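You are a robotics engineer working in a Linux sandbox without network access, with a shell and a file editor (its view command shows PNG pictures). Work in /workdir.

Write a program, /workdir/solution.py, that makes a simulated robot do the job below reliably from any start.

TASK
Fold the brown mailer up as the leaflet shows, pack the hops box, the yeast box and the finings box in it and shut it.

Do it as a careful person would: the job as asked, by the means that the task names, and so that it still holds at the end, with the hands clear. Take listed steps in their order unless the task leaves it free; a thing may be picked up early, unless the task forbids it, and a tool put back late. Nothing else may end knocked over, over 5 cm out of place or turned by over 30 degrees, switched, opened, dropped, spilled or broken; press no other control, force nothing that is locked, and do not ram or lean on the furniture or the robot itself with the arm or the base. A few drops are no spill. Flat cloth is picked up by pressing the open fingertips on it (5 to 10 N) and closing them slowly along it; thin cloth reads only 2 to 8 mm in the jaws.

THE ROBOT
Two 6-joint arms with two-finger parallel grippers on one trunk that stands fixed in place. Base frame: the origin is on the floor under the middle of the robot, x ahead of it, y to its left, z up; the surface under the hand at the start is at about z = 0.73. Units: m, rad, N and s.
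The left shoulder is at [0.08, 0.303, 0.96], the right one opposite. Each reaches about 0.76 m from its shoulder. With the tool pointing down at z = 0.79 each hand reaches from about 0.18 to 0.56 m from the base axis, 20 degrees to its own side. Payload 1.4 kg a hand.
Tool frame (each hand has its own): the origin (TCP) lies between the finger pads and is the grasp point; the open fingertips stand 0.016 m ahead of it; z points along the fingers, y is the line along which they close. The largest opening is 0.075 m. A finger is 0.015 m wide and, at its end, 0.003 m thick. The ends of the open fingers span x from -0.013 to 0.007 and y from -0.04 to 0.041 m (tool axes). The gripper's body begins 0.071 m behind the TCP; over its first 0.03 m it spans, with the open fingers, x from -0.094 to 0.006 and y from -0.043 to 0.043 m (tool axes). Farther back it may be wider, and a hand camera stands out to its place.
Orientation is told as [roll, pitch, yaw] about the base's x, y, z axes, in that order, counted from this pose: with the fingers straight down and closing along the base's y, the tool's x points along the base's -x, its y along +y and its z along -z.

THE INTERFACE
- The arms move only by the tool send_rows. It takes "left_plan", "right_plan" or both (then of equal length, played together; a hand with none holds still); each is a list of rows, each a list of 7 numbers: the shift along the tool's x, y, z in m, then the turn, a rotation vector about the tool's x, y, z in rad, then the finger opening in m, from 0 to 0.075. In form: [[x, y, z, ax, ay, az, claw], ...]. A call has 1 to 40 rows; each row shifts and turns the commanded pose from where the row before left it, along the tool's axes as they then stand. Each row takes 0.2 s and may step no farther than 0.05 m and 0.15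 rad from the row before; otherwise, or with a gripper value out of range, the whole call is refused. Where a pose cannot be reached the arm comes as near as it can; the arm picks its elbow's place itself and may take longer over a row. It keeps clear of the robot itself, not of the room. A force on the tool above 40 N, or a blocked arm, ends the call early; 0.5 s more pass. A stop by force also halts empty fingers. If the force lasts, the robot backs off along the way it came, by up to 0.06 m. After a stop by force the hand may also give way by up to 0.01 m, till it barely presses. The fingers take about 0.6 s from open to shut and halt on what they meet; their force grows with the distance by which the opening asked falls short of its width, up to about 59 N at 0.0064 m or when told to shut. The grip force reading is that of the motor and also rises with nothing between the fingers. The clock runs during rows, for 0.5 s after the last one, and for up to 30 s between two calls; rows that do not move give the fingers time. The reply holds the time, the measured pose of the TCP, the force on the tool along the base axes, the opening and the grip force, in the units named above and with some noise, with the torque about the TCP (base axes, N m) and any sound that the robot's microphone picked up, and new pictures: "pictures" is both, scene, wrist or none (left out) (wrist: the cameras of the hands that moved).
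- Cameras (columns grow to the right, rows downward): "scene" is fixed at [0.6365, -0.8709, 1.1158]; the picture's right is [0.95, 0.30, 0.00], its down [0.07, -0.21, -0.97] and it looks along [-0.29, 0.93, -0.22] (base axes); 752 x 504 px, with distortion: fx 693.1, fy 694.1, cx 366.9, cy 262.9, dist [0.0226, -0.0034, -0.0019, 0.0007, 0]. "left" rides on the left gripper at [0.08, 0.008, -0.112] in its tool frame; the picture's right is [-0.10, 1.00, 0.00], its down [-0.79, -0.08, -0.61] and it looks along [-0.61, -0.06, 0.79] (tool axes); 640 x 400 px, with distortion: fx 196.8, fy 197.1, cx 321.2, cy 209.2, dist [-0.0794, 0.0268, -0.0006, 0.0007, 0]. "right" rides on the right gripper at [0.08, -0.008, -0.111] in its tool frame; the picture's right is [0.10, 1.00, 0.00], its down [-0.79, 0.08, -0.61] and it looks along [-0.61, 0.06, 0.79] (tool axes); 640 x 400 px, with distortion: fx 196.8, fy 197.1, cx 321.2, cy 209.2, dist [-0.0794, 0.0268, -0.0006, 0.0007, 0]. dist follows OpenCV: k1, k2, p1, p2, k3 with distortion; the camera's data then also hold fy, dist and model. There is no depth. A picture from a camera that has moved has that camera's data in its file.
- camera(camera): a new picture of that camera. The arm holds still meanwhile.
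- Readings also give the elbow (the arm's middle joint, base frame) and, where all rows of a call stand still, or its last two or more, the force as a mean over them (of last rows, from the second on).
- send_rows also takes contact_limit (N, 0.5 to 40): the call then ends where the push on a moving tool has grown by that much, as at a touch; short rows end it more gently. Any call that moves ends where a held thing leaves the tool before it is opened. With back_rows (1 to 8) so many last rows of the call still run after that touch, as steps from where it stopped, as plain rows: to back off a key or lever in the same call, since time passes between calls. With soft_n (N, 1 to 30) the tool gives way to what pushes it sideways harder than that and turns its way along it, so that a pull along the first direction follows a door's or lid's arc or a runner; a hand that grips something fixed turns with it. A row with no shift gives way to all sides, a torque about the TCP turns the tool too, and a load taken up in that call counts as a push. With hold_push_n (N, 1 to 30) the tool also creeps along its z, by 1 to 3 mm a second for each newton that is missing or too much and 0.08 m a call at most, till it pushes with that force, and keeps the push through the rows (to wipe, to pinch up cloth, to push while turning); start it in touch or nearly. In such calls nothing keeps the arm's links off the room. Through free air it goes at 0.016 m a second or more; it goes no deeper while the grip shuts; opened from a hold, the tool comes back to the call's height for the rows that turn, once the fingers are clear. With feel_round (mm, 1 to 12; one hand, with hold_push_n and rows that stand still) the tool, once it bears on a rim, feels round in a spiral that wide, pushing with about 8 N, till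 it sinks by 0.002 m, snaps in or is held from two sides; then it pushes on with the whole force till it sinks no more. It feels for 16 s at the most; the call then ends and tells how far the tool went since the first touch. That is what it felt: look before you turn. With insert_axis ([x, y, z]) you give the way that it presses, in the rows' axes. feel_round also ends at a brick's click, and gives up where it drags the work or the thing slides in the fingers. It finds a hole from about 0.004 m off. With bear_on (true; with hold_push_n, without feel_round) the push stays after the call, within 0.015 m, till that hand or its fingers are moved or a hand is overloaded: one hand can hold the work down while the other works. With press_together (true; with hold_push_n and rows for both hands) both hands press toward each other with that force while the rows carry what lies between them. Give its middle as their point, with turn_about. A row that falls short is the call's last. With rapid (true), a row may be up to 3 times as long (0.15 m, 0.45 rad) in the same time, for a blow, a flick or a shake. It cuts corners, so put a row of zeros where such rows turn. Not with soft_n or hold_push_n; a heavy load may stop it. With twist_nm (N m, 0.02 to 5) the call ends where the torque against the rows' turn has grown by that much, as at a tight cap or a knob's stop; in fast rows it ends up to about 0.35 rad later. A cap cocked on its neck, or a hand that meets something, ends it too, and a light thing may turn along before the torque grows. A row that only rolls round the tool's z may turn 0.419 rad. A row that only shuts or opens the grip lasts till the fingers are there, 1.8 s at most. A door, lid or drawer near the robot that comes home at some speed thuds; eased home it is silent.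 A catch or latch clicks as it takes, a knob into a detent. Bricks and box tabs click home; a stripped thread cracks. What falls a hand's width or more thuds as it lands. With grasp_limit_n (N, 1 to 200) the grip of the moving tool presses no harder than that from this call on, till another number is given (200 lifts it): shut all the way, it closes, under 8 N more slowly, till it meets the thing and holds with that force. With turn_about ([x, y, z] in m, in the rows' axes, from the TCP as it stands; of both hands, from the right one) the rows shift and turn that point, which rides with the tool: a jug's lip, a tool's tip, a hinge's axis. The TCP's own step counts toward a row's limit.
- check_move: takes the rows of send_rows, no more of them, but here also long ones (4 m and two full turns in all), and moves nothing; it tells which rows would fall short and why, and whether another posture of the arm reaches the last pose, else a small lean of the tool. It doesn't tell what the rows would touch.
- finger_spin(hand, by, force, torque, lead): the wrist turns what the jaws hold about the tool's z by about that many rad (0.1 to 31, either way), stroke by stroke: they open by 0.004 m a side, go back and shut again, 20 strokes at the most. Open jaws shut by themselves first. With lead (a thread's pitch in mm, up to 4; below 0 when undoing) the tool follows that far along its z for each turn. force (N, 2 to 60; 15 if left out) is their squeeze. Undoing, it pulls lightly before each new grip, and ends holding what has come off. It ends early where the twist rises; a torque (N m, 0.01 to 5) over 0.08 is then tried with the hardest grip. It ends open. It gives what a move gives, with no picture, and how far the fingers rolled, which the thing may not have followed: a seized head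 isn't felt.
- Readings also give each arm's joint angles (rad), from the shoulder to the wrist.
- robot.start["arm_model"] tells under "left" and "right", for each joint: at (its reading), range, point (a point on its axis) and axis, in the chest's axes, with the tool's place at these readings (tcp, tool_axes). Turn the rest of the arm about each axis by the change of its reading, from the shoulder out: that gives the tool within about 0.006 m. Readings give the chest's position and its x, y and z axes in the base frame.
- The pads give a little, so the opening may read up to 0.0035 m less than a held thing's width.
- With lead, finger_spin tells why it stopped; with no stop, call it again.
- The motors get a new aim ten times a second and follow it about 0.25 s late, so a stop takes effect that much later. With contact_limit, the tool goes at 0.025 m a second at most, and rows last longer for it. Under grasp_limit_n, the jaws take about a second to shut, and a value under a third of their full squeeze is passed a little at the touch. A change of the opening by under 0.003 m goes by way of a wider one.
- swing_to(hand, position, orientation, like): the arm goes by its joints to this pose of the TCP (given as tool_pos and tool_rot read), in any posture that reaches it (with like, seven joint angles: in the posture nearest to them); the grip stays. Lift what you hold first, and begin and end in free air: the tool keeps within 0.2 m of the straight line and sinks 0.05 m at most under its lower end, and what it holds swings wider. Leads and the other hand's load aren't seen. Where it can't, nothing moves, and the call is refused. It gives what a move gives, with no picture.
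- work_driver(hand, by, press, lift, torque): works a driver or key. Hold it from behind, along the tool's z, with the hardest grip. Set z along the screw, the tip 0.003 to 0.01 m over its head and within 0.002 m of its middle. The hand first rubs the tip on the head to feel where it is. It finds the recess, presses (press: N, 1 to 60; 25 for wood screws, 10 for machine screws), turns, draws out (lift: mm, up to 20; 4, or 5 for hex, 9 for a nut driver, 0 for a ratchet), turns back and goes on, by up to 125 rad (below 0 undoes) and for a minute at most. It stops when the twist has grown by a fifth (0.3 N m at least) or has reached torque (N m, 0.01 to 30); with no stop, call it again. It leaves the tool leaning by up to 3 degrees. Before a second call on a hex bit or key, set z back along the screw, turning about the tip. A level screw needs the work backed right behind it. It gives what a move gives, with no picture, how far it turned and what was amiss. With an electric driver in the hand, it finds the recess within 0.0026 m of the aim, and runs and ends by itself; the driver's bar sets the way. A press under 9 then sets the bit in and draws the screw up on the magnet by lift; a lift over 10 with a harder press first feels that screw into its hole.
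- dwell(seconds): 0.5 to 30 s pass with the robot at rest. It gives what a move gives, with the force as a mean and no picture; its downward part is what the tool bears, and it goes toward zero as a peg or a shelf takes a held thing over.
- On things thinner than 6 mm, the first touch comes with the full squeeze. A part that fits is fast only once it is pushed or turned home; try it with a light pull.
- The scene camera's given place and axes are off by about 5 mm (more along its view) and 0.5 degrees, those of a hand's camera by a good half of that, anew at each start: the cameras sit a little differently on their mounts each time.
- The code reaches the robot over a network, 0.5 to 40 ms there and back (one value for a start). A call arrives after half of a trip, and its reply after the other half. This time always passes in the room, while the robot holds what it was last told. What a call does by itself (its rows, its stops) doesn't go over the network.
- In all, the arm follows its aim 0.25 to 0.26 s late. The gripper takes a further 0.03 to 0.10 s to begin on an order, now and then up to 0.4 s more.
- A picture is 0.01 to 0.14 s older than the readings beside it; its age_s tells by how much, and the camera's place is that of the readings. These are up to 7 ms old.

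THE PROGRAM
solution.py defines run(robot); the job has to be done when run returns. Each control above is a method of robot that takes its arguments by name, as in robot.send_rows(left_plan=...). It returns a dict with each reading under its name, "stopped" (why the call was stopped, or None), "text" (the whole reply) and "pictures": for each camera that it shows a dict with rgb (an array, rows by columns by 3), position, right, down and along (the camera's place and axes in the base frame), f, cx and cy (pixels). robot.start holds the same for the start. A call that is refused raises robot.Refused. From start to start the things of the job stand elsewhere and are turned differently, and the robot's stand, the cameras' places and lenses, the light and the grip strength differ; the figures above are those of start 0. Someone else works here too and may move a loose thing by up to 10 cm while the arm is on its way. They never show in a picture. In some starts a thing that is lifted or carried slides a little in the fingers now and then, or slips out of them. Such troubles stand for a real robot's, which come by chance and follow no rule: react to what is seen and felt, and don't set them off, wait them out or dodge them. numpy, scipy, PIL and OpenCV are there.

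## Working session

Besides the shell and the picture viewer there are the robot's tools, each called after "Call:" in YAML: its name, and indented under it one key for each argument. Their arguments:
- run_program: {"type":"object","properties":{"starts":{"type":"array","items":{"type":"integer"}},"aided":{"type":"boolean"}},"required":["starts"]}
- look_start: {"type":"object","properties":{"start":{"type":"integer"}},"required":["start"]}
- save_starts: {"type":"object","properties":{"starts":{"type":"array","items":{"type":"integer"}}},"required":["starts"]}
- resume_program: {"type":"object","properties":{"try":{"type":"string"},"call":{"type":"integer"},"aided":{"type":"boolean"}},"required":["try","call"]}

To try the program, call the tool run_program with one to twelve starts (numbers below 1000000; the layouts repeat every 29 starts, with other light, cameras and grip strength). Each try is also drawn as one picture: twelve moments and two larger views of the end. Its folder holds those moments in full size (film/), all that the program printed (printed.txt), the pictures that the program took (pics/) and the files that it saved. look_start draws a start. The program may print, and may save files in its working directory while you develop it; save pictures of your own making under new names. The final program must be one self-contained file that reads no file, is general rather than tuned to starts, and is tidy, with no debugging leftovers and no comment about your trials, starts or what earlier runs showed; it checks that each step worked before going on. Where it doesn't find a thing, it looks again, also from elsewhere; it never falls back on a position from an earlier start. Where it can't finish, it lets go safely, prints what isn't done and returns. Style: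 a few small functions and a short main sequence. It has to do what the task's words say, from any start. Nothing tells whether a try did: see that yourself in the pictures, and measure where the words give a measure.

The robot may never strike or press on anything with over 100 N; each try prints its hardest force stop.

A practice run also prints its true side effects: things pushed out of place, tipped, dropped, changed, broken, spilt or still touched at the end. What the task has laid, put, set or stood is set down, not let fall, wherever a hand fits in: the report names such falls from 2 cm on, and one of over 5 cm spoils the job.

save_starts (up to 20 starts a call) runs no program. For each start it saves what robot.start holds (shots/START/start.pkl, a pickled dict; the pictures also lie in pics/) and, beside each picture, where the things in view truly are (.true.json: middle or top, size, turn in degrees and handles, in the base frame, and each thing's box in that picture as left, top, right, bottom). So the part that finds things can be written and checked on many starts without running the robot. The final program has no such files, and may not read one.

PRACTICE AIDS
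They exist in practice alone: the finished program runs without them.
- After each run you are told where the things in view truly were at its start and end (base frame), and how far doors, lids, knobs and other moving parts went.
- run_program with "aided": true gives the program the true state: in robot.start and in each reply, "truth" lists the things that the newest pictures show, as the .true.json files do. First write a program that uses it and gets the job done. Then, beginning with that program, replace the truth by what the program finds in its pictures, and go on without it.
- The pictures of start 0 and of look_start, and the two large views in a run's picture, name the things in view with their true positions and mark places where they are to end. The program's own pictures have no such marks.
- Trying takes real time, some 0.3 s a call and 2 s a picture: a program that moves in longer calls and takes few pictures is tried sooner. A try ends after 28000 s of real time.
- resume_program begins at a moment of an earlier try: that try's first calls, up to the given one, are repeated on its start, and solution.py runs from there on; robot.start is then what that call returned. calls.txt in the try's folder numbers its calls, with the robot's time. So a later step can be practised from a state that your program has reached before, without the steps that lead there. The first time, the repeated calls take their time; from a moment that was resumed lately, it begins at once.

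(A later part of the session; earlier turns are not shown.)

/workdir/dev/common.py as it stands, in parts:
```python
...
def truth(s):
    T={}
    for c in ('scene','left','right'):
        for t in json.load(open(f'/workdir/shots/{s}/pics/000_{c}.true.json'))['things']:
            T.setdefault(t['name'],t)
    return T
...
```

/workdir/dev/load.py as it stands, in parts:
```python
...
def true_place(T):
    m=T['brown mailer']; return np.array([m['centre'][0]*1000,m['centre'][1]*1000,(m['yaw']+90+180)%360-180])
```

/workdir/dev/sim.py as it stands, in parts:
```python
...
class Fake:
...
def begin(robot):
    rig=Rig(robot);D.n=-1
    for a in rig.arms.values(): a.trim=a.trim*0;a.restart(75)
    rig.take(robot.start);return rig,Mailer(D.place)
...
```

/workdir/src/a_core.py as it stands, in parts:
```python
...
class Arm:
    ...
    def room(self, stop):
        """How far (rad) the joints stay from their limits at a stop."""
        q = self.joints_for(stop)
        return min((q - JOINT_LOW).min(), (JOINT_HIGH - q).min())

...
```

```bash
cd /workdir; cat dev/sim.py; cat dev/shot.py dev/pics.py dev/ed.py; cat dev/x15.py dev/x10.py dev/t5.py
```

```text
"""local replica: python sim.py xN [x y psi] [k=v ...]"""
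exec(open('/workdir/dev/load.py').read())
import mujoco,copy
OPT=dict(mu=0.5,pad=0.55,M=0.63,seed=0,err=0,con=1,start=6)
def prism(poly,z0,z1): return [(u,v,z) for u,v in poly for z in (z0,z1)]
def nm(k): return k if isinstance(k,str) else SIDE_NAME[k[1]][0]+'_'+k[0].replace(' ','')
def f(a): return ' '.join('%.6f'%x for x in np.ravel(a)/1000)
SL=[(0,-5,4,3),(3,-10,7,3.2),(20,-28,7,6),(39,-42,7,11.5),(53,-58,7,16),(61,-90,7,19),(75,-90,7,20)]
def box(lo,hi): return [(x,y,z) for x in (lo[0],hi[0]) for y in (lo[1],hi[1]) for z in (lo[2],hi[2])]
def cyl(x,r,z0,z1): return prism([(x+r*cos(a),r*sin(a)) for a in range(0,360,45)],z0,z1)
def build(place):
    A=[]
    def geom(n,v,extra): A.append('<mesh name="%s" vertex="%s"/>'%(n,f(np.array(v,float))));return '<geom name="%s" type="mesh" mesh="%s" %s/>'%(n,n,extra)
    def panel(k,o):
        par,c,d,poly=PANELS[k];c=np.array([*c,1.5])
        if k[0]=='inner': poly=[p for p in poly if abs(p[1])<243]
        s='<body name="%s" pos="%s">'%(nm(k),f(c-o)) if par else '<body name="base" pos="%s" euler="0 0 %f"><freejoint/>'%(f([*place[:2],1.5]),np.radians(place[2]))
        if par: s+='<joint name="%s" axis="%d %d 0" range="-1.5 3.15" damping="0.0015" armature="2e-5" frictionloss="0.001" solimpfriction="0.999 0.9999 0.001"/>'%(nm(k),d[1],-d[0])
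        s+=geom(nm(k),np.array(prism(poly,0,3))-c,'density="170" contype="1" conaffinity="7" friction="%f"'%OPT['mu'])
        return s+''.join(panel(j,c) for j in PANELS if PANELS[j][0]==k)+'</body>'
    def arm(s):
        n='L' if s>0 else 'R';W=WRIST_TO_TIP;G='contype="2" conaffinity="5" density="300" '
        J=[((60,300*s,230),(0,0,-s)),((20,0,0),(0,1,0)),((0,0,264),(0,1,0)),((-60,0,245),(0,1,0)),((0,0,74),(-s,0,0)),((0,0,0),(0,0,-s))];x=''
        for i,(p,a) in enumerate(J):
            kp=KP[i];x+='<body pos="%s" gravcomp="1"><inertial pos="0 0 0" mass="0.3" diaginertia="1e-3 1e-3 1e-3"/><joint name="%s%d" axis="%d %d %d" ref="%f" stiffness="%f" damping="%f" armature="%f" frictionloss="%f" solimpfriction="0.99 0.999 0.001"/>'%(f(p),n,i,*a,np.pi/2*(i==4),kp,kp*.08,kp*5e-4,kp*FRICTION_LAG[i])
        x+=geom(n+'body',box((-94,-43,-117),(6,43,-85))+W,G)+geom(n+'motor',cyl(-44,30,-215,-100)+W,G)+geom(n+'cam',box((68,8*s-21,-150),(106,8*s+21,-122))+W,G)+geom(n+'brk',box((-14,-12,-140),(70,12,-130))+W,G)
        for g in (1,-1):
            x+='<body gravcomp="1"><joint name="%sf%d" type="slide" axis="0 %d 0" damping="250" armature="2"/>'%(n,g,g)
            for j,(a,b) in enumerate(((0,3),(2,5),(4,7))):
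                x+=geom(n+('tip','mid','top')[j]+'+-'[g*s<0],np.array([(xx,g*y,-d) for d,x0,x1,t in SL[a:b] for xx in (x0,x1) for y in (0,t)])+W,G+'friction="%f"'%OPT['pad'])
            x+='</body>'
        x+='</body></body>'+geom(n+'j5',box((-100,-30,44),(30,30,106)),G)
        return x+'</body>'*4
    B=panel('base',0)+arm(1)+arm(-1)
    return mujoco.MjModel.from_xml_string('<mujoco><compiler angle="radian"/><option timestep="0.001" integrator="implicitfast" cone="elliptic" impratio="10" noslip_iterations="2"><flag multiccd="enable"/></option><default><geom solref="0.003 1" solimp="0.98 0.999 0.0005"/></default><asset>%s</asset><worldbody><geom name="table" type="plane" size="2 2 1" contype="4" conaffinity="3" friction="0.3"/>%s</worldbody><equality><joint joint1="Lf1" joint2="Lf-1" solref="0.003 1"/><joint joint1="Rf1" joint2="Rf-1" solref="0.003 1"/></equality></mujoco>'%(''.join(A),B))
KP=[300,300,300,20,20,10]
GB=np.concatenate([np.array(lo)+np.array([[i,j,k] for i in (0,.33,.67,1) for j in (0,.5,1) for k in (0,.5,1)])*(np.array(hi)-lo) for lo,hi in (((-88,-52,-88),(15,52,-15)),((-100,-60,-125),(18,45,-68)),((68,-8,-150),(104,25,-120)),((-80,-36,-220),(-8,36,-125)))])
def guard(F):
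    P={s:carry(F[s],GB*(1,s,1)) for s in SIDES};o={}
    for s in SIDES: dx=P[s][:,0]-150;dz=P[s][:,2]-133;o['beam'+'LR'[s<0]]=np.where((dx>0)&(dz>0),np.hypot(dx,dz),np.maximum(dx,dz)).min()
    o['arms']=np.linalg.norm(P[1][:,None]-P[-1],axis=-1).min()-15
    return o
class Fake:
    class Refused(Exception): pass
    def __init__(s,place):
        s.m=m=build(place);s.d=d=mujoco.MjData(m);s.keys=[k for k in PANELS if k!='base'];s.cj=np.array([m.joint(nm(k)).id for k in s.keys]);s.cq=m.jnt_qposadr[s.cj]
        L={'front':190,'back':190,'lid':174,'tuck':166,'front ear':65,'back ear':65,'outer':123,'top':118,'inner':116,'wing':109}
        s.M=np.array([L[k if isinstance(k,str) else k[0]] for k in s.keys])*OPT['M']/1000;s.peak=np.zeros(len(s.cj));s.ref=s.peak.copy();s.creep=s.peak.copy()
        s.k={};s.aq={};s.fq={};s.cmd={};s.w={1:75,-1:75};s.lim={1:59,-1:59};s.tq={};rng=np.random.default_rng(int(OPT['seed']));s.off={}
        for h in SIDES:
            a=s.k[h]=Arm.__new__(Arm);a.side=h;a.foot=frame((60,300*h,230));n='LR'[h<0];s.off[h]=frame(rng.normal(size=3)*OPT['err']*(1,1,.4))
            s.aq[h]=[m.joint(n+str(i)).qposadr[0] for i in range(6)];s.fq[h]=[m.joint(n+'f%d'%g) for g in (1,-1)]
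            s.cmd[h]=hand_frame([340,260*h,180,0,0,0]);s.tq[h]=d.qpos[s.aq[h]]=m.qpos_spring[s.aq[h]]=s.ik(h,s.cmd[h])
            for j in s.fq[h]: d.qpos[j.qposadr[0]]=.0375
        s.touch={};s.worst={};s.film=[];s.latched=set();s.sound='';s.steps(.1);s.start=s.reply()
    def preset(s,folds,peaks={}):
        for k,a in folds.items():
            i=s.keys.index(k);s.d.qpos[s.cq[i]]=np.radians(min(a,90) if k in ('front','back') and ('front ear',1) in folds else a);s.ref[i]=np.radians(a);s.peak[i]=np.radians(peaks.get(k,min(175,a/.55+12)))
        s.steps(.5)
    def ik(s,h,T): return s.k[h].inverse(np.linalg.inv(s.k[h].foot)@s.off[h]@T)
    def steps(s,T,goal=None):
        m,d=s.m,s.d;n=int(round(T/.01));q0=dict(s.tq)
        for i in range(n):
            for h in SIDES:
                if goal and h in goal: s.tq[h]=q0[h]+(goal[h]-q0[h])*(i+1)/n
                m.qpos_spring[s.aq[h]]=s.tq[h];w=sum(d.qpos[j.qposadr[0]] for j in s.fq[h])*1000
                F=np.clip((s.w[h]-w)*9 if s.w[h]>0 else -w*20,-s.lim[h],59);v=sum(d.qvel[j.dofadr[0]] for j in s.fq[h])
                for j in s.fq[h]: d.qfrc_applied[j.dofadr[0]]=F;m.dof_damping[j.dofadr[0]]=max(300,abs(F)/.06)
            a=d.qpos[s.cq];s.peak=np.maximum(s.peak,abs(a));rg=np.maximum(.24,.5*s.peak+.12);s.ref=np.clip(s.ref,a-rg,a+np.where(s.ref>.05,.44,1)*rg)
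            s.ref+=np.maximum(0,a-s.ref-.83*rg)*.01/4;m.dof_frictionloss[m.jnt_dofadr[s.cj]]=.11*s.M
            m.jnt_stiffness[s.cj]=s.M/rg;m.qpos_spring[s.cq]=s.ref+s.creep
            for h in SIDES:
                I=[s.keys.index((k,h)) for k in ('outer','top','inner')]
                if h not in s.latched and abs(a[I[0]]-1.571)<.12 and a[I[1]]+a[I[2]]>3.08 and abs(a[I[1]]-1.571)<.5: s.latched.add(h);s.sound='click'
                if h in s.latched: m.jnt_stiffness[s.cj[I]]=3;m.qpos_spring[s.cq[I]]=np.pi/2
            mujoco.mj_step(m,d,10)
            if i%5==0:
                c6=np.zeros(6);now={}
                for k in range(d.ncon):
                    g=sorted(m.geom(x).name for x in d.contact.geom[k])
                    if g[0][0] in 'LR' or 'table' not in g: mujoco.mj_contactForce(m,d,k,c6);now[':'.join(g)]=now.get(':'.join(g),0)+c6[0]
                for k,v in now.items(): s.touch[k]=max(s.touch.get(k,0),v)
        if OPT.get('watch'):
            for k in range(d.ncon):
                g=sorted(m.geom(x).name for x in d.contact.geom[k])
                if ':'.join(g)==OPT['watch']:
                    mujoco.mj_contactForce(m,d,k,c6);b=d.body(g[1]);R=b.xmat.reshape(3,3);Fr=d.contact.frame[k].reshape(3,3)
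                    print('     w %.1f'%np.degrees(d.joint(g[1]).qpos[0]),(d.contact.pos[k]-b.xpos)@R*1000,'n',Fr[0]@R,'F',c6[:3]@Fr@R)
        s.film.append((D.n+1,d.qpos.copy()))
    def reply(s):
        m,d=s.m,s.d;r=dict(t=d.time,stopped=None,pictures={})
        for h in SIDES:
            T=np.linalg.inv(s.off[h])@s.k[h].foot@s.k[h].forward(d.qpos[s.aq[h]])@TIP_TO_TCP;n=SIDE_NAME[h]
            r.update({n+'_tool_pos':(T[:3,3]+(0,0,730))/1000,n+'_tool_rot':Rotation.from_matrix(T[:3,:3]@FINGERS_DOWN).as_euler('xyz'),n+'_gripper_width':sum(d.qpos[j.qposadr[0]] for j in s.fq[h]),n+'_ft_force':np.zeros(3),n+'_finger_force':0})
        b=d.body('base');R=b.xmat.reshape(3,3);inv={v:k for k,v in TN.items()}
        r['truth']=[dict(name='brown mailer',centre=b.xpos+(0,0,.73),yaw=np.degrees(np.arctan2(R[1,0],R[0,0]))-90,tilt=round(np.degrees(np.arccos(min(1,R[2,2])))))]+[dict(name=inv[k],now=np.degrees(d.qpos[q])) for k,q in zip(s.keys,s.cq)]
        t=['%s %.0f'%kv for kv in s.touch.items() if kv[1]>.3 and OPT['con'] and (OPT['con']>1 or not any(x in kv[0] for x in ('tip','mid','top+','top-'))) and not (kv[0] in getattr(s,'old',{}) and kv[1]>5 and abs(s.old[kv[0]]-kv[1])<4)]+['!%s %.0f'%kv for kv in s.worst.items() if kv[1]<10]
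        r['text']=', '.join(t)+('\nsound: '+s.sound if s.sound else '');s.old=s.touch;s.touch={};s.worst={};s.sound='';return r
    def go(s,T,goal):
        g=guard(s.cmd)
        for h,q in goal.items(): e=np.minimum(q-JOINT_LOW,JOINT_HIGH-q);g['%sJ%d'%('LR'[h<0],e.argmin()+1)]=e.min()*100
        for k,v in g.items(): s.worst[k]=min(s.worst.get(k,99),v)
        s.steps(T,goal)
    def send_rows(s,left_plan=None,right_plan=None,grasp_limit_n=None,**kw):
        P={h:p for h,p in ((1,left_plan),(-1,right_plan)) if p}
        for i in range(len(next(iter(P.values())))):
            for h,p in P.items():
                r=np.array(p[i]);assert np.linalg.norm(r[:3])<=.05 and np.linalg.norm(r[3:6])<=.15,r
                s.cmd[h]=s.cmd[h]@TIP_TO_TCP@nudge(np.r_[r[:3]*1000,r[3:6]])@np.linalg.inv(TIP_TO_TCP);s.w[h]=r[6]*1000
                if grasp_limit_n: s.lim[h]=min(59,grasp_limit_n)
            s.go(.2,{h:s.ik(h,s.cmd[h]) for h in P})
        s.steps(.5);return s.reply()
    def swing_to(s,hand,position,orientation):
        h=1 if hand=='left' else -1;s.cmd[h]=frame(in_mm(position),Rotation.from_euler('xyz',orientation).as_matrix()@FINGERS_DOWN)@np.linalg.inv(TIP_TO_TCP)
        s.go(1.,{h:s.ik(h,s.cmd[h])});s.steps(.4);return s.reply()
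    def dwell(s,seconds): s.steps(seconds);return s.reply()
    def draw(s,q,az,el,sc=0.85,size=(400,330)):
        m=s.m;d=mujoco.MjData(m);d.qpos[:]=q;mujoco.mj_kinematics(m,d);view=np.array([cos(el)*cos(az),cos(el)*sin(az),-sin(el)]);rt=np.array([sin(az),-cos(az),0]);dn=np.cross(view,rt)
        Z=np.full(size[::-1],1e9);im=np.full((*size[::-1],3),235,np.uint8);C=np.array([rt,dn,view]).T;ctr=np.r_[q[:2]*1000,80]
        for g in range(1,m.ngeom):
            i=m.geom_dataid[g];V=m.mesh_vert[m.mesh_vertadr[i]:][:m.mesh_vertnum[i]];Fa=m.mesh_face[m.mesh_faceadr[i]:][:m.mesh_facenum[i]]
            P=((V@d.geom_xmat[g].reshape(3,3).T+d.geom_xpos[g])*1000-ctr)@C*sc+(size[0]/2,size[1]/2,0);n=m.geom(g).name
            col=np.array((90,110,200) if n[0]=='L' else (90,180,110) if n[0]=='R' else (240,120,90) if 'ear' in n else (235,200,90) if 'inner' in n or 'tuck' in n else (215,165,110))
            for t in P[Fa]:
                nn=np.cross(t[1]-t[0],t[2]-t[0]);nn/=np.linalg.norm(nn)+1e-12
                lo=np.maximum(t[:,:2].min(0).astype(int),0);hi=np.minimum(t[:,:2].max(0).astype(int)+2,size)
                if nn[2]>-.02 or (hi<=lo).any(): continue
                mk=np.zeros((hi-lo)[::-1],np.uint8);cv2.fillConvexPoly(mk,np.int32((t[:,:2]-lo)*16),1,shift=4);y,x=np.nonzero(mk);x=x+lo[0];y=y+lo[1]
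                z=np.clip(t[0,2]-((x-t[0,0])*nn[0]+(y-t[0,1])*nn[1])/nn[2],t[:,2].min(),t[:,2].max());k=z<Z[y,x];Z[y[k],x[k]]=z[k];im[y[k],x[k]]=col*(.62+.38*nn@[.45,-.7,-.55])
        return im
    def shots(s,calls,views=((30,30),),per=1,cols=4,name='a.png'):
        ims=[]
        for c in calls:
            fr=[q for n,q in s.film if n==c] or [s.film[-1][1]]
            for j in np.linspace(0,len(fr)-1,per+1)[1:].astype(int):
                for v in views: im=s.draw(fr[j],*v);cv2.putText(im,str(c),(4,16),0,.6,(0,0,0),1);ims.append(im)
        save(name,tile(ims,cols))
exec(compile(open('/workdir/src/z_dev.py').read(),'z_dev','exec'))
LOCAL=True
def begin(robot):
    rig=Rig(robot);D.n=-1
    for a in rig.arms.values(): a.trim=a.trim*0;a.restart(75)
    rig.take(robot.start);return rig,Mailer(D.place)
if __name__=='__main__':
    for a in sys.argv[2:]:
        if '=' in a: k,v=a.split('=');OPT[k]=eval(v)
    nums=[float(a) for a in sys.argv[2:] if '=' not in a];START=OPT['start']
    exec(compile(open('/workdir/dev/%s.py'%sys.argv[1]).read(),sys.argv[1],'exec'))
    robot=Fake(nums or (385,0,0));t0=time.time()
    try: trial(robot)
    except Exception: traceback.print_exc(limit=-2)
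    print('sim %.0f s in %.0f s'%(robot.d.time,time.time()-t0))
    pickle.dump(robot.film,open('/workdir/cache/film.pkl','wb'))
from sim import *
r=Fake((385,0,0));r.film=pickle.load(open('/workdir/cache/film.pkl','rb'));r.shots(*[eval(a) for a in sys.argv[1:]])
"""python pics.py RUN "[calls]" cam cols [crop x0,y0,x1,y1] [scale]"""
import sys,glob,pickle,cv2,numpy as np
from common import save,tile
r=sorted(glob.glob('/workdir/runs/%s*'%sys.argv[1]))[-1];L=pickle.load(open(r+'/log.pkl','rb'));calls=eval(sys.argv[2]);ims=[]
for e in L:
    for p in e['pictures']:
        if (calls is None or e['n'] in calls) and p['name'] in sys.argv[3]:
            im=p['rgb'].copy()
            if len(sys.argv)>5 and p['name']=='scene': x0,y0,x1,y1=eval(sys.argv[5]);im=im[y0:y1,x0:x1]
            sc=float(sys.argv[6]) if len(sys.argv)>6 else 1
            im=cv2.resize(im,None,fx=sc,fy=sc,interpolation=cv2.INTER_AREA if sc<1 else cv2.INTER_CUBIC)
            if ims: im=cv2.resize(im,ims[0].shape[1::-1])
            cv2.putText(im,'%d %s'%(e['n'],p['name'][0]),(4,16),0,.6,(255,255,0),2);ims.append(im)
save('a.png',tile(ims,int(sys.argv[4])))
def sub(f,*pairs):
    f='/workdir/'+f;s=open(f).read()
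    for a,b in zip(pairs[::2],pairs[1::2]):
        assert a in s,a
        s=s.replace(a,b)
    open(f,'w').write(s)
def func(f,name,new):
    "replace a top-level def/class"
    import re
    f='/workdir/'+f;s=open(f).read();m=re.search(r'^(def|class) %s\b.*?(?=^\S|\Z)'%name,s,re.S|re.M)
    s=s[:m.start()]+(new.strip()+'\n\n\n' if new else '')+s[m.end():] if m else s.rstrip()+'\n\n\n'+new.strip()
    open(f,'w').write(s.rstrip()+'\n')
def trial(robot):
    rig,m=restore(robot,84)
    D.m=m;s=-1
    roll_side(rig,m,-s);release_lid(rig,m,s);look(rig,m);keep(rig,m)
    if m.folds['outer',1]<85: return
    s=1;hold_by_lid(rig,m,s);keep(rig,m);roll_side(rig,m,-s);release_lid(rig,m,s);look(rig,m);keep(rig,m)
def trial(robot):
    rig,m=begin(robot);D.m=m;s=1
    slide(rig,m,(325,0,0));look(rig,m)
    raise_lid(rig,m,s)
    if rig.arms[s].opening<0.5: return
    stand_back_wall(rig,m,s);look(rig,m)
    slide(rig,m,TIPPING_PLACE);look(rig,m);keep(rig,m)
    raise_front_wall(rig,m,-s);look(rig,m);keep(rig,m)
    if m.folds['front']<20: return
    hold_by_lid(rig,m,s);keep(rig,m)
    for F in (7,12,17):
        stand_front_wall(rig,m,-s,F);m.folds=dict(D.folds);keep(rig,m)
        if m.folds['front']<65: return
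    release_lid(rig,m,s);look(rig,m);keep(rig,m)
    for s in SIDES:
        hold_down(rig,s,astride(m,s))
        fold_back_ear(rig,m,-s);fold_front_ear(rig,m,-s);look(rig,m);keep(rig,m)
from sim import *
r=Fake((360,0,0));rig,m=begin(r);a=rig.arms[1]
m.folds.update(back=90,lid=-6,front=85)
def dense(P):
    P=np.array(P,float);return np.concatenate([P[i]+(P[j]-P[i])*np.linspace(0,1,9)[:,None] for i in range(len(P)) for j in range(i)])
H=np.concatenate([dense(box((-94,-43,-117),(6,43,-85))),dense(cyl(-44,30,-215,-100)),dense(box((68,-13,-150),(106,29,-122)))]+[dense([(xx,y,-d) for d,x0,x1,t in SL[k:k+2] for xx in (x0,x1) for y in (-t,t)]) for k in range(6)])
for turn in (-25,0,45,90,125,156):
    out,inward=48*cos(turn)+4.5*sin(turn),48*sin(turn)-4.5*cos(turn);m.folds['back ear',1]=turn;F=m.frames();res=[]
    for yaw in range(-100,100,10):
      for lean in range(-70,71,10):
        for pitch in range(-50,11,10):
            st=m.stop(1,61.4-inward,95+out,32,yaw,lean,pitch);rm=a.room(st)
            if rm<.15: continue
            P=carry(hand_frame(st),H);far=H[:,2]<-25;c=[P[:,2].min()-5]
            for k in ('back','lid','tuck','front',('wing',1),('back ear',1),('front ear',1)):
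                Q=carry(np.linalg.inv(F[k]),P[far]);dd=np.maximum((Q@HULLS[k][:,:3].T-HULLS[k][:,3]).max(1),abs(Q[:,2]-1.5)-1.5);c.append((dd*np.clip(80/-H[far,2],1,3)).min())
            res.append((round(min(c)),yaw,lean,pitch))
    print(turn,sorted(res)[::-1][:9])
```

```bash
cd /workdir; ls runs/043_start6 runs/043_start6/film; tail -30 runs/043_start6/printed.txt; python - <<'E'
import pickle,json
L=pickle.load(open('runs/043_start6/log.pkl','rb'))
for k,t in L[-1]['things'].items(): print(k,json.dumps(t)[:330])
E
```

```text
runs/043_start6:
calls.txt
film
film.png
log.pkl
pics
printed.txt
solution.py

runs/043_start6/film:
00_276s.png
01_293s.png
02_303s.png
03_306s.png
04_314s.png
05_321s.png
06_328s.png
07_337s.png
08_346s.png
09_352s.png
10_357s.png
11_363s.png
86 tilted r e[0 1 0] w2.2 m [ 4  1 -1] tilt 8 z15 FR~83 BA=90 LI=-10 lfe=93 lbe~90 rfe=94 rbe=92 ro=8
88 under r e[-1  1 -2] w2.2 m [3 3 1] FR=83 BA=92 LI=-10 lfe=93 lbe=90 lo=22 li=9 rfe=94 rbe=92
90 pinch l e[3 2 2] w8.9 m [3 3 1] FR=84 BA=91 LI=-9 lfe=90 lbe=90 lo=90 lt=71 li=109 lw=-2 rfe~94 rbe=92
91 down [-4.1, 1.4, 27.3] l e[ 2  4 -1] w8.9 m [3 3 1] FR=84 BA=91 LI=-8 lfe=90 lbe=90 lo=90 lt=72 li=108 lw=-2 rfe~94 rbe=92
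92 free l e[ 6 -4  0] w39.6 m [3 3 1] FR=84 BA=91 LI=-9 lfe=90 lbe=90 lo=90 lt=72 li=107 lw=-2 rfe~94 rbe~92
   #94 heard: click, click
96 top [-1.1, 0.9, 12.3] l e[-2  1  0] w0.0 m [3 3 1] FR=84 BA=91 LI=-9 lfe=90 lbe=90 lo=90 lt=81 li=99 lw=-2 rfe~94 rbe~92
100 top [-1.4, 0.3, 18.5] l e[-3  1 -1] w0.0 m [3 3 1] FR=84 BA=91 LI=-9 lfe=90 lbe=90 lo=90 lt=85 li=95 lw=-2 rfe~94 rbe~92
101 free l e[ 0  0 -1] w0.0 m [3 3 1] FR=84 BA~91 LI=-9 lfe=90 lbe=90 lo=90 lt=85 li=94 lw=-2 rfe~94 rbe=92
103 look m [3 2 1] FR~84 BA~91 LI~-11 lfe=90 lbe~90 lo=90 lt=85 li=94 lw=-2 rfe=94 rbe=92
kept 103
106 lid held l e[ 2  2 -3] w2.2 m [5 1 1] FR=84 BA=91 LI=-9 lfe=90 lbe~90 lo=90 lt=85 li=94 lw=2 rfe=94 rbe~92
kept 106
108 tilted l e[ 0  1 -2] w2.2 m [6 2 2] tilt 8 z15 FR~84 BA=91 LI=-11 lfe=90 lbe~90 lo=90 lt=85 li=94 lw=2 rfe~94 rbe~92
110 under l e[ 1  1 -2] w2.2 m [ 2 -1  0] FR~84 BA=91 LI=-9 lfe~90 lbe~90 lo~90 lt=85 li=94 lw=2 rfe=94 rbe=91 ro=22 rt=10 ri=9
112 pinch r e[4 4 7] w20.7 m [ 2 -1  0] FR=84 BA=91 LI=-9 lfe~90 lbe~90 lo~90 lt=85 li=94 lw=2 rfe=92 rbe~91 ro=90 rt=83 ri=82
113 down [2.0, 0.3, 6.7] r e[ 0  0 -4] w9.2 m [ 2 -1  0] FR=84 BA=91 LI=-10 lfe~90 lbe~90 lo~90 lt=85 li~94 lw=2 rfe=90 rbe=90 ro=90 rt=73 ri=107
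114 free r e[8 7 2] w40.0 m [ 2 -1  0] FR=84 BA~91 LI=-10 lfe~90 lbe~90 lo~90 lt=85 li~94 lw=2 rfe=90 rbe=90 ro=90 rt=74 ri=105
   #116 heard: click, click
118 top [-1.7, -1.5, 9.1] r e[-2  0  0] w0.0 m [ 2 -1  0] FR=84 BA~91 LI=-9 lfe~90 lbe~90 lo~90 lt=85 li~94 lw=2 rfe=90 rbe=90 ro=90 rt=81 ri=99
122 top [-1.6, -0.3, 14.9] r e[-2  0 -1] w0.0 m [ 2 -1  0] FR=84 BA~91 LI=-9 lfe~90 lbe~90 lo~90 lt=85 li~94 lw=2 rfe=90 rbe=90 ro=90 rt=84 ri=96
123 free r e[0 2 0] w0.0 m [ 2 -1  0] FR=84 BA~91 LI=-10 lfe~90 lbe~90 lo~90 lt=85 li~94 lw=2 rfe=90 rbe=90 ro=90 rt=84 ri=96
125 look m [3 2 0] FR~84 BA~91 LI~-11 lfe=90 lbe~90 lo=90 lt=85 li=94 lw=1 rfe=90 rbe=90 ro=90 rt=84 ri=96
kept 125
brown mailer {"name": "brown mailer", "centre": [0.363, 0.002, 0.731], "size": [0.196, 0.123, 0.003], "yaw": -90.0, "tilt": 0, "foot_top_z": [0.73, 0.733]}
hops box {"name": "hops box", "centre": [0.601, 0.151, 0.738], "size": [0.074, 0.048, 0.017], "yaw": -15.0, "tilt": 0, "foot_top_z": [0.73, 0.747]}
inside {"name": "brown mailer inside", "top": [0.367, 0.002, 0.733], "size": [0.152, 0.096], "yaw": -90.0}
yeast box {"name": "yeast box", "centre": [0.543, -0.317, 0.738], "size": [0.064, 0.044, 0.016], "yaw": -75.0, "tilt": 0, "foot_top_z": [0.73, 0.746]}
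finings box {"name": "finings box", "centre": [0.689, -0.358, 0.738], "size": [0.056, 0.038, 0.016], "yaw": -34.0, "tilt": 0, "foot_top_z": [0.73, 0.746]}
right lid wing {"name": "brown mailer right lid wing", "centre": [0.433, -0.112, 0.86], "handles": [[0.435, -0.138, 0.872]], "moves": "turns", "axis": [-0.17, 0.0, -0.98], "pivot": [0.432, -0.086, 0.858], "now": -0.1, "shut_open": [90.0, 0.0]}
lid {"name": "brown mailer lid", "centre": [0.433, 0.001, 0.86], "moves": "turns", "axis": [-0.01, -1.0, 0.0], "pivot": [0.423, 0.001, 0.8], "now": -11.1, "shut_open": [90.0, 0.0]}
tuck flap {"name": "brown mailer tuck flap", "centre": [0.444, 0.0, 0.95], "handles": [[0.447, 0.0, 0.972]], "moves": "turns", "axis": [0.0, -1.0, 0.0], "pivot": [0.439, 0.0, 0.919], "now": 0.8, "shut_open": [90.0, 0.0]}
right back ear {"name": "brown mailer right back ear", "centre": [0.395, -0.094, 0.764], "handles": [[0.373, -0.094, 0.76]], "moves": "turns", "axis": [0.02, 0.0, -1.0], "pivot": [0.423, -0.094, 0.767], "now": 89.6, "shut_open": [90.0, 0.0]}
back wall {"name": "brown mailer back wall", "centre": [0.424, 0.001, 0.766], "moves": "turns", "axis": [-0.01, -1.0, 0.0], "pivot": [0.424, 0.001, 0.731], "now": 91.1, "shut_open": [90.0, 0.0]}
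right front ear {"name": "brown mailer right front ear", "centre": [0.325, -0.093, 0.767], "handles": [[0.347, -0.093, 0.765]], "moves": "turns", "axis": [-0.1, 0.0, 1.0], "pivot": [0.297, -0.093, 0.767], "now": 89.6, "shut_open": [90.0, 0.0]}
left lid wing {"name": "brown mailer left lid wing", "centre": [0.434, 0.114, 0.86], "handles": [[0.436, 0.14, 0.872]], "moves": "turns", "axis": [0.17, 0.0, 0.98], "pivot": [0.434, 0.088, 0.858], "now": 1.1, "shut_open": [90.0, 0.0]}
right outer wall {"name": "brown mailer right outer wall", "centre": [0.362, -0.097, 0.766], "moves": "turns", "axis": [-1.0, 0.01, 0.0], "pivot": [0.362, -0.097, 0.731], "now": 89.6, "shut_open": [90.0, 0.0]}
left front ear {"name": "brown mailer left front ear", "centre": [0.326, 0.097, 0.767], "handles": [[0.348, 0.097, 0.765]], "moves": "turns", "axis": [0.1, 0.0, -1.0], "pivot": [0.299, 0.097, 0.767], "now": 89.5, "shut_open": [90.0, 0.0]}
front wall {"name": "brown mailer front wall", "centre": [0.298, 0.002, 0.766], "moves": "turns", "axis": [0.01, 1.0, 0.0], "pivot": [0.301, 0.002, 0.731], "now": 84.5, "shut_open": [90.0, 0.0]}
right wall top {"name": "brown mailer right wall top", "centre": [0.362, -0.093, 0.801], "moves": "turns", "axis": [-1.0, 0.01, 0.0], "pivot": [0.362, -0.097, 0.8], "now": 83.8, "shut_open": [90.0, 0.0]}
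left inner wall {"name": "brown mailer left inner wall", "centre": [0.363, 0.093, 0.767], "handles": [[0.363, 0.093, 0.741]], "moves": "turns", "axis": [1.0, -0.01, 0.0], "pivot": [0.363, 0.094, 0.801], "now": 94.0, "shut_open": [90.0, 0.0]}
left wall top {"name": "brown mailer left wall top", "centre": [0.363, 0.097, 0.801], "moves": "turns", "axis": [1.0, -0.01, 0.0], "pivot": [0.364, 0.101, 0.8], "now": 85.4, "shut_open": [90.0, 0.0]}
left outer wall {"name": "brown mailer left outer wall", "centre": [0.364, 0.1, 0.766], "moves": "turns", "axis": [1.0, -0.01, 0.0], "pivot": [0.364, 0.1, 0.731], "now": 89.6, "shut_open": [90.0, 0.0]}
left back ear {"name": "brown mailer left back ear", "centre": [0.395, 0.098, 0.764], "handles": [[0.373, 0.098, 0.76]], "moves": "turns", "axis": [-0.02, 0.0, 1.0], "pivot": [0.423, 0.098, 0.767], "now": 89.6, "shut_open": [90.0, 0.0]}
right inner wall {"name": "brown mailer right inner wall", "centre": [0.362, -0.09, 0.767], "handles": [[0.362, -0.089, 0.741]], "moves": "turns", "axis": [-1.0, 0.01, 0.0], "pivot": [0.362, -0.09, 0.801], "now": 95.5, "shut_open": [90.0, 0.0]}
```

View /workdir/runs/043_start6/film/11_363s.png

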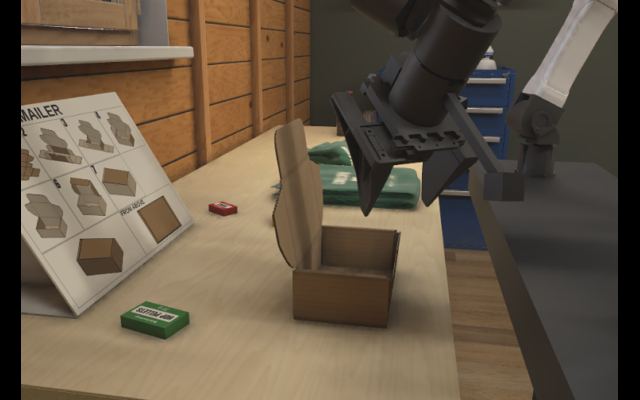

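```bash
cd /workdir/dev; python pics.py 043 "[125]" left,right 2; ls ../v; cat load.py common.py | head -60
```

```text
a.png
b.png
import glob,pickle,time,sys,os
os.environ.setdefault('OMP_NUM_THREADS','1');os.environ.setdefault('OPENBLAS_NUM_THREADS','1')
for _f in sorted(glob.glob('/workdir/src/[a-y]_*.py')): exec(compile(open(_f).read(),_f,'exec'))
np.set_printoptions(precision=2,suppress=True,linewidth=220)
from common import truth,start,save,tile
def true_place(T):
    m=T['brown mailer']; return np.array([m['centre'][0]*1000,m['centre'][1]*1000,(m['yaw']+90+180)%360-180])
import json,pickle,numpy as np,cv2
def truth(s):
    T={}
    for c in ('scene','left','right'):
        for t in json.load(open(f'/workdir/shots/{s}/pics/000_{c}.true.json'))['things']:
            T.setdefault(t['name'],t)
    return T
def start(s): return pickle.load(open(f'/workdir/shots/{s}/start.pkl','rb'))
def save(name,rgb): cv2.imwrite('/workdir/v/'+name,np.ascontiguousarray(rgb[...,::-1]) if rgb.ndim==3 else rgb)
def tile(ims,n):
    h=max(i.shape[0] for i in ims);w=max(i.shape[1] for i in ims)
    out=np.zeros((h*((len(ims)+n-1)//n),w*n,3),np.uint8)
    for k,i in enumerate(ims): out[k//n*h:k//n*h+i.shape[0],k%n*w:k%n*w+i.shape[1]]=i
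    return out
from scipy.spatial.transform import Rotation as Rot
np.set_printoptions(precision=4,suppress=True,linewidth=200)
def camR(p): return np.array([p['right'],p['down'],p['along']]).T
def K(p): return np.array([[p['f'],0,p['cx']],[0,p['fy'],p['cy']],[0,0,1.]])
def proj(p,X,R=None,t=None):
    R=camR(p) if R is None else R; t=np.array(p['position']) if t is None else t
    c=(X-t)@R; z=np.maximum(c[...,2],1e-4); x=c[...,0]/z; y=c[...,1]/z; r=x*x+y*y; k1,k2,p1,p2,k3=p['dist']
    g=1+k1*r+k2*r*r
    return np.stack([p['f']*(x*g+2*p1*x*y+p2*(r+2*x*x))+p['cx'],p['fy']*(y*g+p1*(r+2*y*y)+2*p2*x*y)+p['cy']],-1)
def frame(T):
    m=T['brown mailer']; return np.array([*m['centre'][:2],0.73]),Rot.from_euler('z',m['yaw']+90,degrees=True).as_matrix()
def ortho(p,o,M,sc=2,U=(-150,330),V=(-260,260),z=3,R=None,t=None):
    u=np.arange(U[1],U[0],-1/sc);v=np.arange(V[1],V[0],-1/sc); uu,vv=np.meshgrid(u,v,indexing='ij')
    X=o+np.stack([uu,vv,np.full_like(uu,z)],-1)@M.T/1000
    q=proj(p,X,R,t).astype(np.float32)
    return cv2.remap(p['rgb'],q[...,0],q[...,1],cv2.INTER_CUBIC)
```

View /workdir/v/a.png

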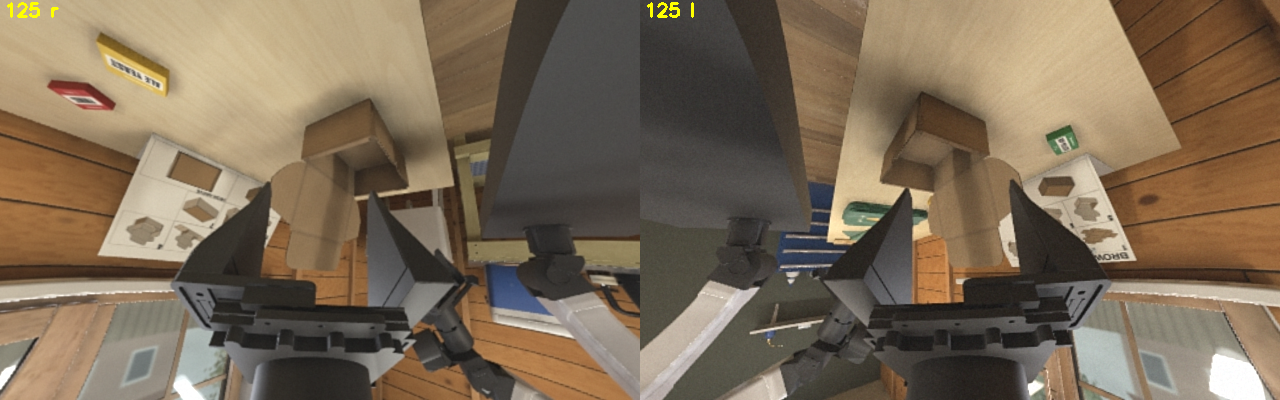

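```bash
cd /workdir/dev; cat > t6.py <<'E'
from sim import *
r=Fake((360,0,0));rig,m=begin(r)
for s in range(29):
    T=truth(s);out='%2d m%s'%(s,true_place(T).round(0).astype(int))
    for n in ('hops box','yeast box','finings box'):
        if n not in T: out+=' | ?';continue
        c=np.array(T[n]['centre'][:2])*1000;yaw=T[n]['yaw'];side=1 if c[1]>0 else -1;a=rig.arms[side]
        d=c-(60,300*side);hd=np.degrees(np.arctan2(d[1],d[0]));rel=(yaw-hd+90)%180-90
        best=None
        for cost,dy,p,l in sorted((abs(dy)+abs(p+25)*.7+2*abs(l),dy,p,l) for dy in range(-40,41,5) for p in range(-50,-9,5) for l in range(-20,21,5)):
            if any(min(a.room(np.r_[c,z,hd+rel+dy+f,l,p,0,0,0,0]) for z in (5,50))>.12 for f in (0,)): best=(dy,p,l);break
        out+=' | %4d %4d r%3d rel%4d %s'%(*c,np.linalg.norm(d),rel,best)
    print(out)
E
python t6.py; python -c "
from common import *
T=truth(6);print([k for k in T if 'mailer' not in k])"
```

```text
 0 m[250 151  43] |  127  484 r195 rel   9 (0, -20, 0) |  581  180 r534 rel  41 (0, -25, 0) |  608  260 r549 rel -32 (0, -25, 0)
 1 m[332 103  12] |  454  350 r397 rel   0 (0, -25, 0) |  476 -269 r417 rel  -5 (0, -25, 0) |  588  -86 r569 rel -63 (0, -35, 0)
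 2 m[292 -99   1] |  547  131 r515 rel  40 (0, -25, 0) |  400 -400 r354 rel -83 (0, -25, 0) |  492 -338 r433 rel  13 (0, -25, 0)
 3 m[ 289 -109   -1] |  313  207 r269 rel  63 (0, -25, 0) |  392 -338 r334 rel -53 (0, -25, 0) |  542 -362 r485 rel   5 (0, -25, 0)
 4 m[370 -76 -13] |  610  166 r566 rel -85 (0, -25, 10) |  548 -344 r489 rel  35 (0, -25, 0) |  657 -340 r598 rel  73 (0, -25, -15)
 5 m[296  29  18] |  517  295 r457 rel  72 (0, -25, 0) |  530 -118 r504 rel  79 (0, -25, 0) |  500 -267 r441 rel -32 (0, -25, 0)
 6 m[391 -47  -2] |  602  195 r552 rel -15 (0, -25, 0) |  543 -317 r483 rel -72 (0, -25, 0) |  689 -358 r631 rel -28 (0, -40, 0)
 7 m[271  78 -17] |  536  238 r480 rel -62 (0, -25, 0) |  359 -182 r321 rel -70 (0, -25, 0) |  529 -187 r482 rel -60 (0, -25, 0)
 8 m[375  93 -13] |  570  333 r511 rel  25 (0, -25, 0) |  612 -258 r553 rel   2 (0, -25, 0) |  519 -243 r462 rel   9 (0, -25, 0)
 9 m[363 -63  21] |  462  183 r418 rel  50 (0, -25, 0) |  580 -319 r520 rel  47 (0, -25, 0) |  652 -216 r597 rel  37 (0, -35, 0)
10 m[286 -19   6] |  386  268 r327 rel -57 (0, -25, 0) |  475 -240 r419 rel  29 (0, -25, 0) |  560 -261 r501 rel -78 (0, -25, 0)
11 m[310  47 -20] |  500  299 r440 rel -17 (0, -25, 0) |  363 -189 r322 rel -56 (0, -25, 0) |  585 -190 r536 rel  31 (0, -25, 0)
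12 m[265 -25 -17] |  497  172 r455 rel  22 (0, -25, 0) |  539 -261 r480 rel  54 (0, -25, 0) |  267 -353 r213 rel -22 (0, -25, 0)
13 m[347 104  13] |  530  355 r473 rel -75 (0, -25, 0) |  409 -230 r355 rel  39 (0, -25, 0) |  592 -108 r565 rel  47 (0, -25, 0)
14 m[ 316 -143  -17] |  542   56 r540 rel  42 (0, -25, 0) |  487 -420 r443 rel -22 (0, -25, 0) |  612 -379 r557 rel -70 (0, -25, 5)
15 m[344  44  18] |  604  332 r544 rel  39 (0, -25, 0) |  472 -242 r416 rel -19 (0, -25, 0) |  670 -268 r610 rel   0 (0, -30, 0)
16 m[286   6   9] |  452  269 r393 rel  22 (0, -25, 0) |  462 -242 r406 rel  -1 (0, -25, 0) |  622 -308 r562 rel  57 (0, -30, 0)
17 m[393  -4 -36] |  641  252 r582 rel  30 (0, -30, 0) |  520 -299 r460 rel -11 (0, -25, 0) |  686 -301 r626 rel -72 (0, -25, 20)
18 m[307  51 -34] |  506  319 r446 rel  10 (0, -25, 0) |  494 -239 r438 rel  21 (0, -25, 0) |  596 -255 r537 rel  53 (0, -25, 0)
19 m[405  13  14] |  624  228 r568 rel -19 (0, -25, 0) |  401 -290 r341 rel -80 (0, -25, 0) |  580 -292 r520 rel -12 (0, -25, 0)
20 m[292 -24   1] |  591  236 r534 rel -60 (0, -25, 0) |  693 -249 r635 rel -34 (0, -45, 0) |  398 -224 r346 rel  84 (0, -25, 0)
21 m[257  35   4] |  352  336 r294 rel  10 (0, -25, 0) |  490 -248 r433 rel -27 (0, -25, 0) |  546  -92 r528 rel  64 (0, -25, 0)
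22 m[355 -37  25] |  389  232 r335 rel -78 (0, -25, 0) |  677 -275 r617 rel  56 (-5, -50, 0) |  557 -277 r497 rel  76 (0, -25, 0)
23 m[294  -9  -3] |  487  198 r439 rel -45 (0, -25, 0) |  401 -272 r342 rel  53 (0, -25, 0) |  499 -273 r439 rel -15 (0, -25, 0)
24 m[315  10  12] |  442  306 r382 rel  10 (0, -25, 0) |  528 -139 r494 rel -14 (0, -25, 0) |  664 -235 r607 rel  -6 (0, -30, 0)
25 m[327 -71 -13] |  598  168 r553 rel  13 (0, -25, 0) |  416 -310 r356 rel  51 (0, -25, 0) |  575 -309 r515 rel -84 (0, -25, 0)
26 m[257 -61   0] |  479  191 r432 rel -11 (0, -25, 0) |  428 -315 r368 rel  78 (0, -25, 0) |  525 -294 r465 rel -53 (0, -25, 0)
27 m[282 -68   3] |  493  188 r447 rel  87 (0, -25, 0) |  421 -290 r361 rel -53 (0, -25, 0) |  535 -259 r476 rel  17 (0, -25, 0)
28 m[299  46   6] |  534  337 r475 rel   3 (0, -25, 0) |  512 -163 r472 rel  75 (0, -25, 0) |  636 -174 r589 rel   9 (0, -25, 0)
['hops box', 'yeast box', 'finings box']
```

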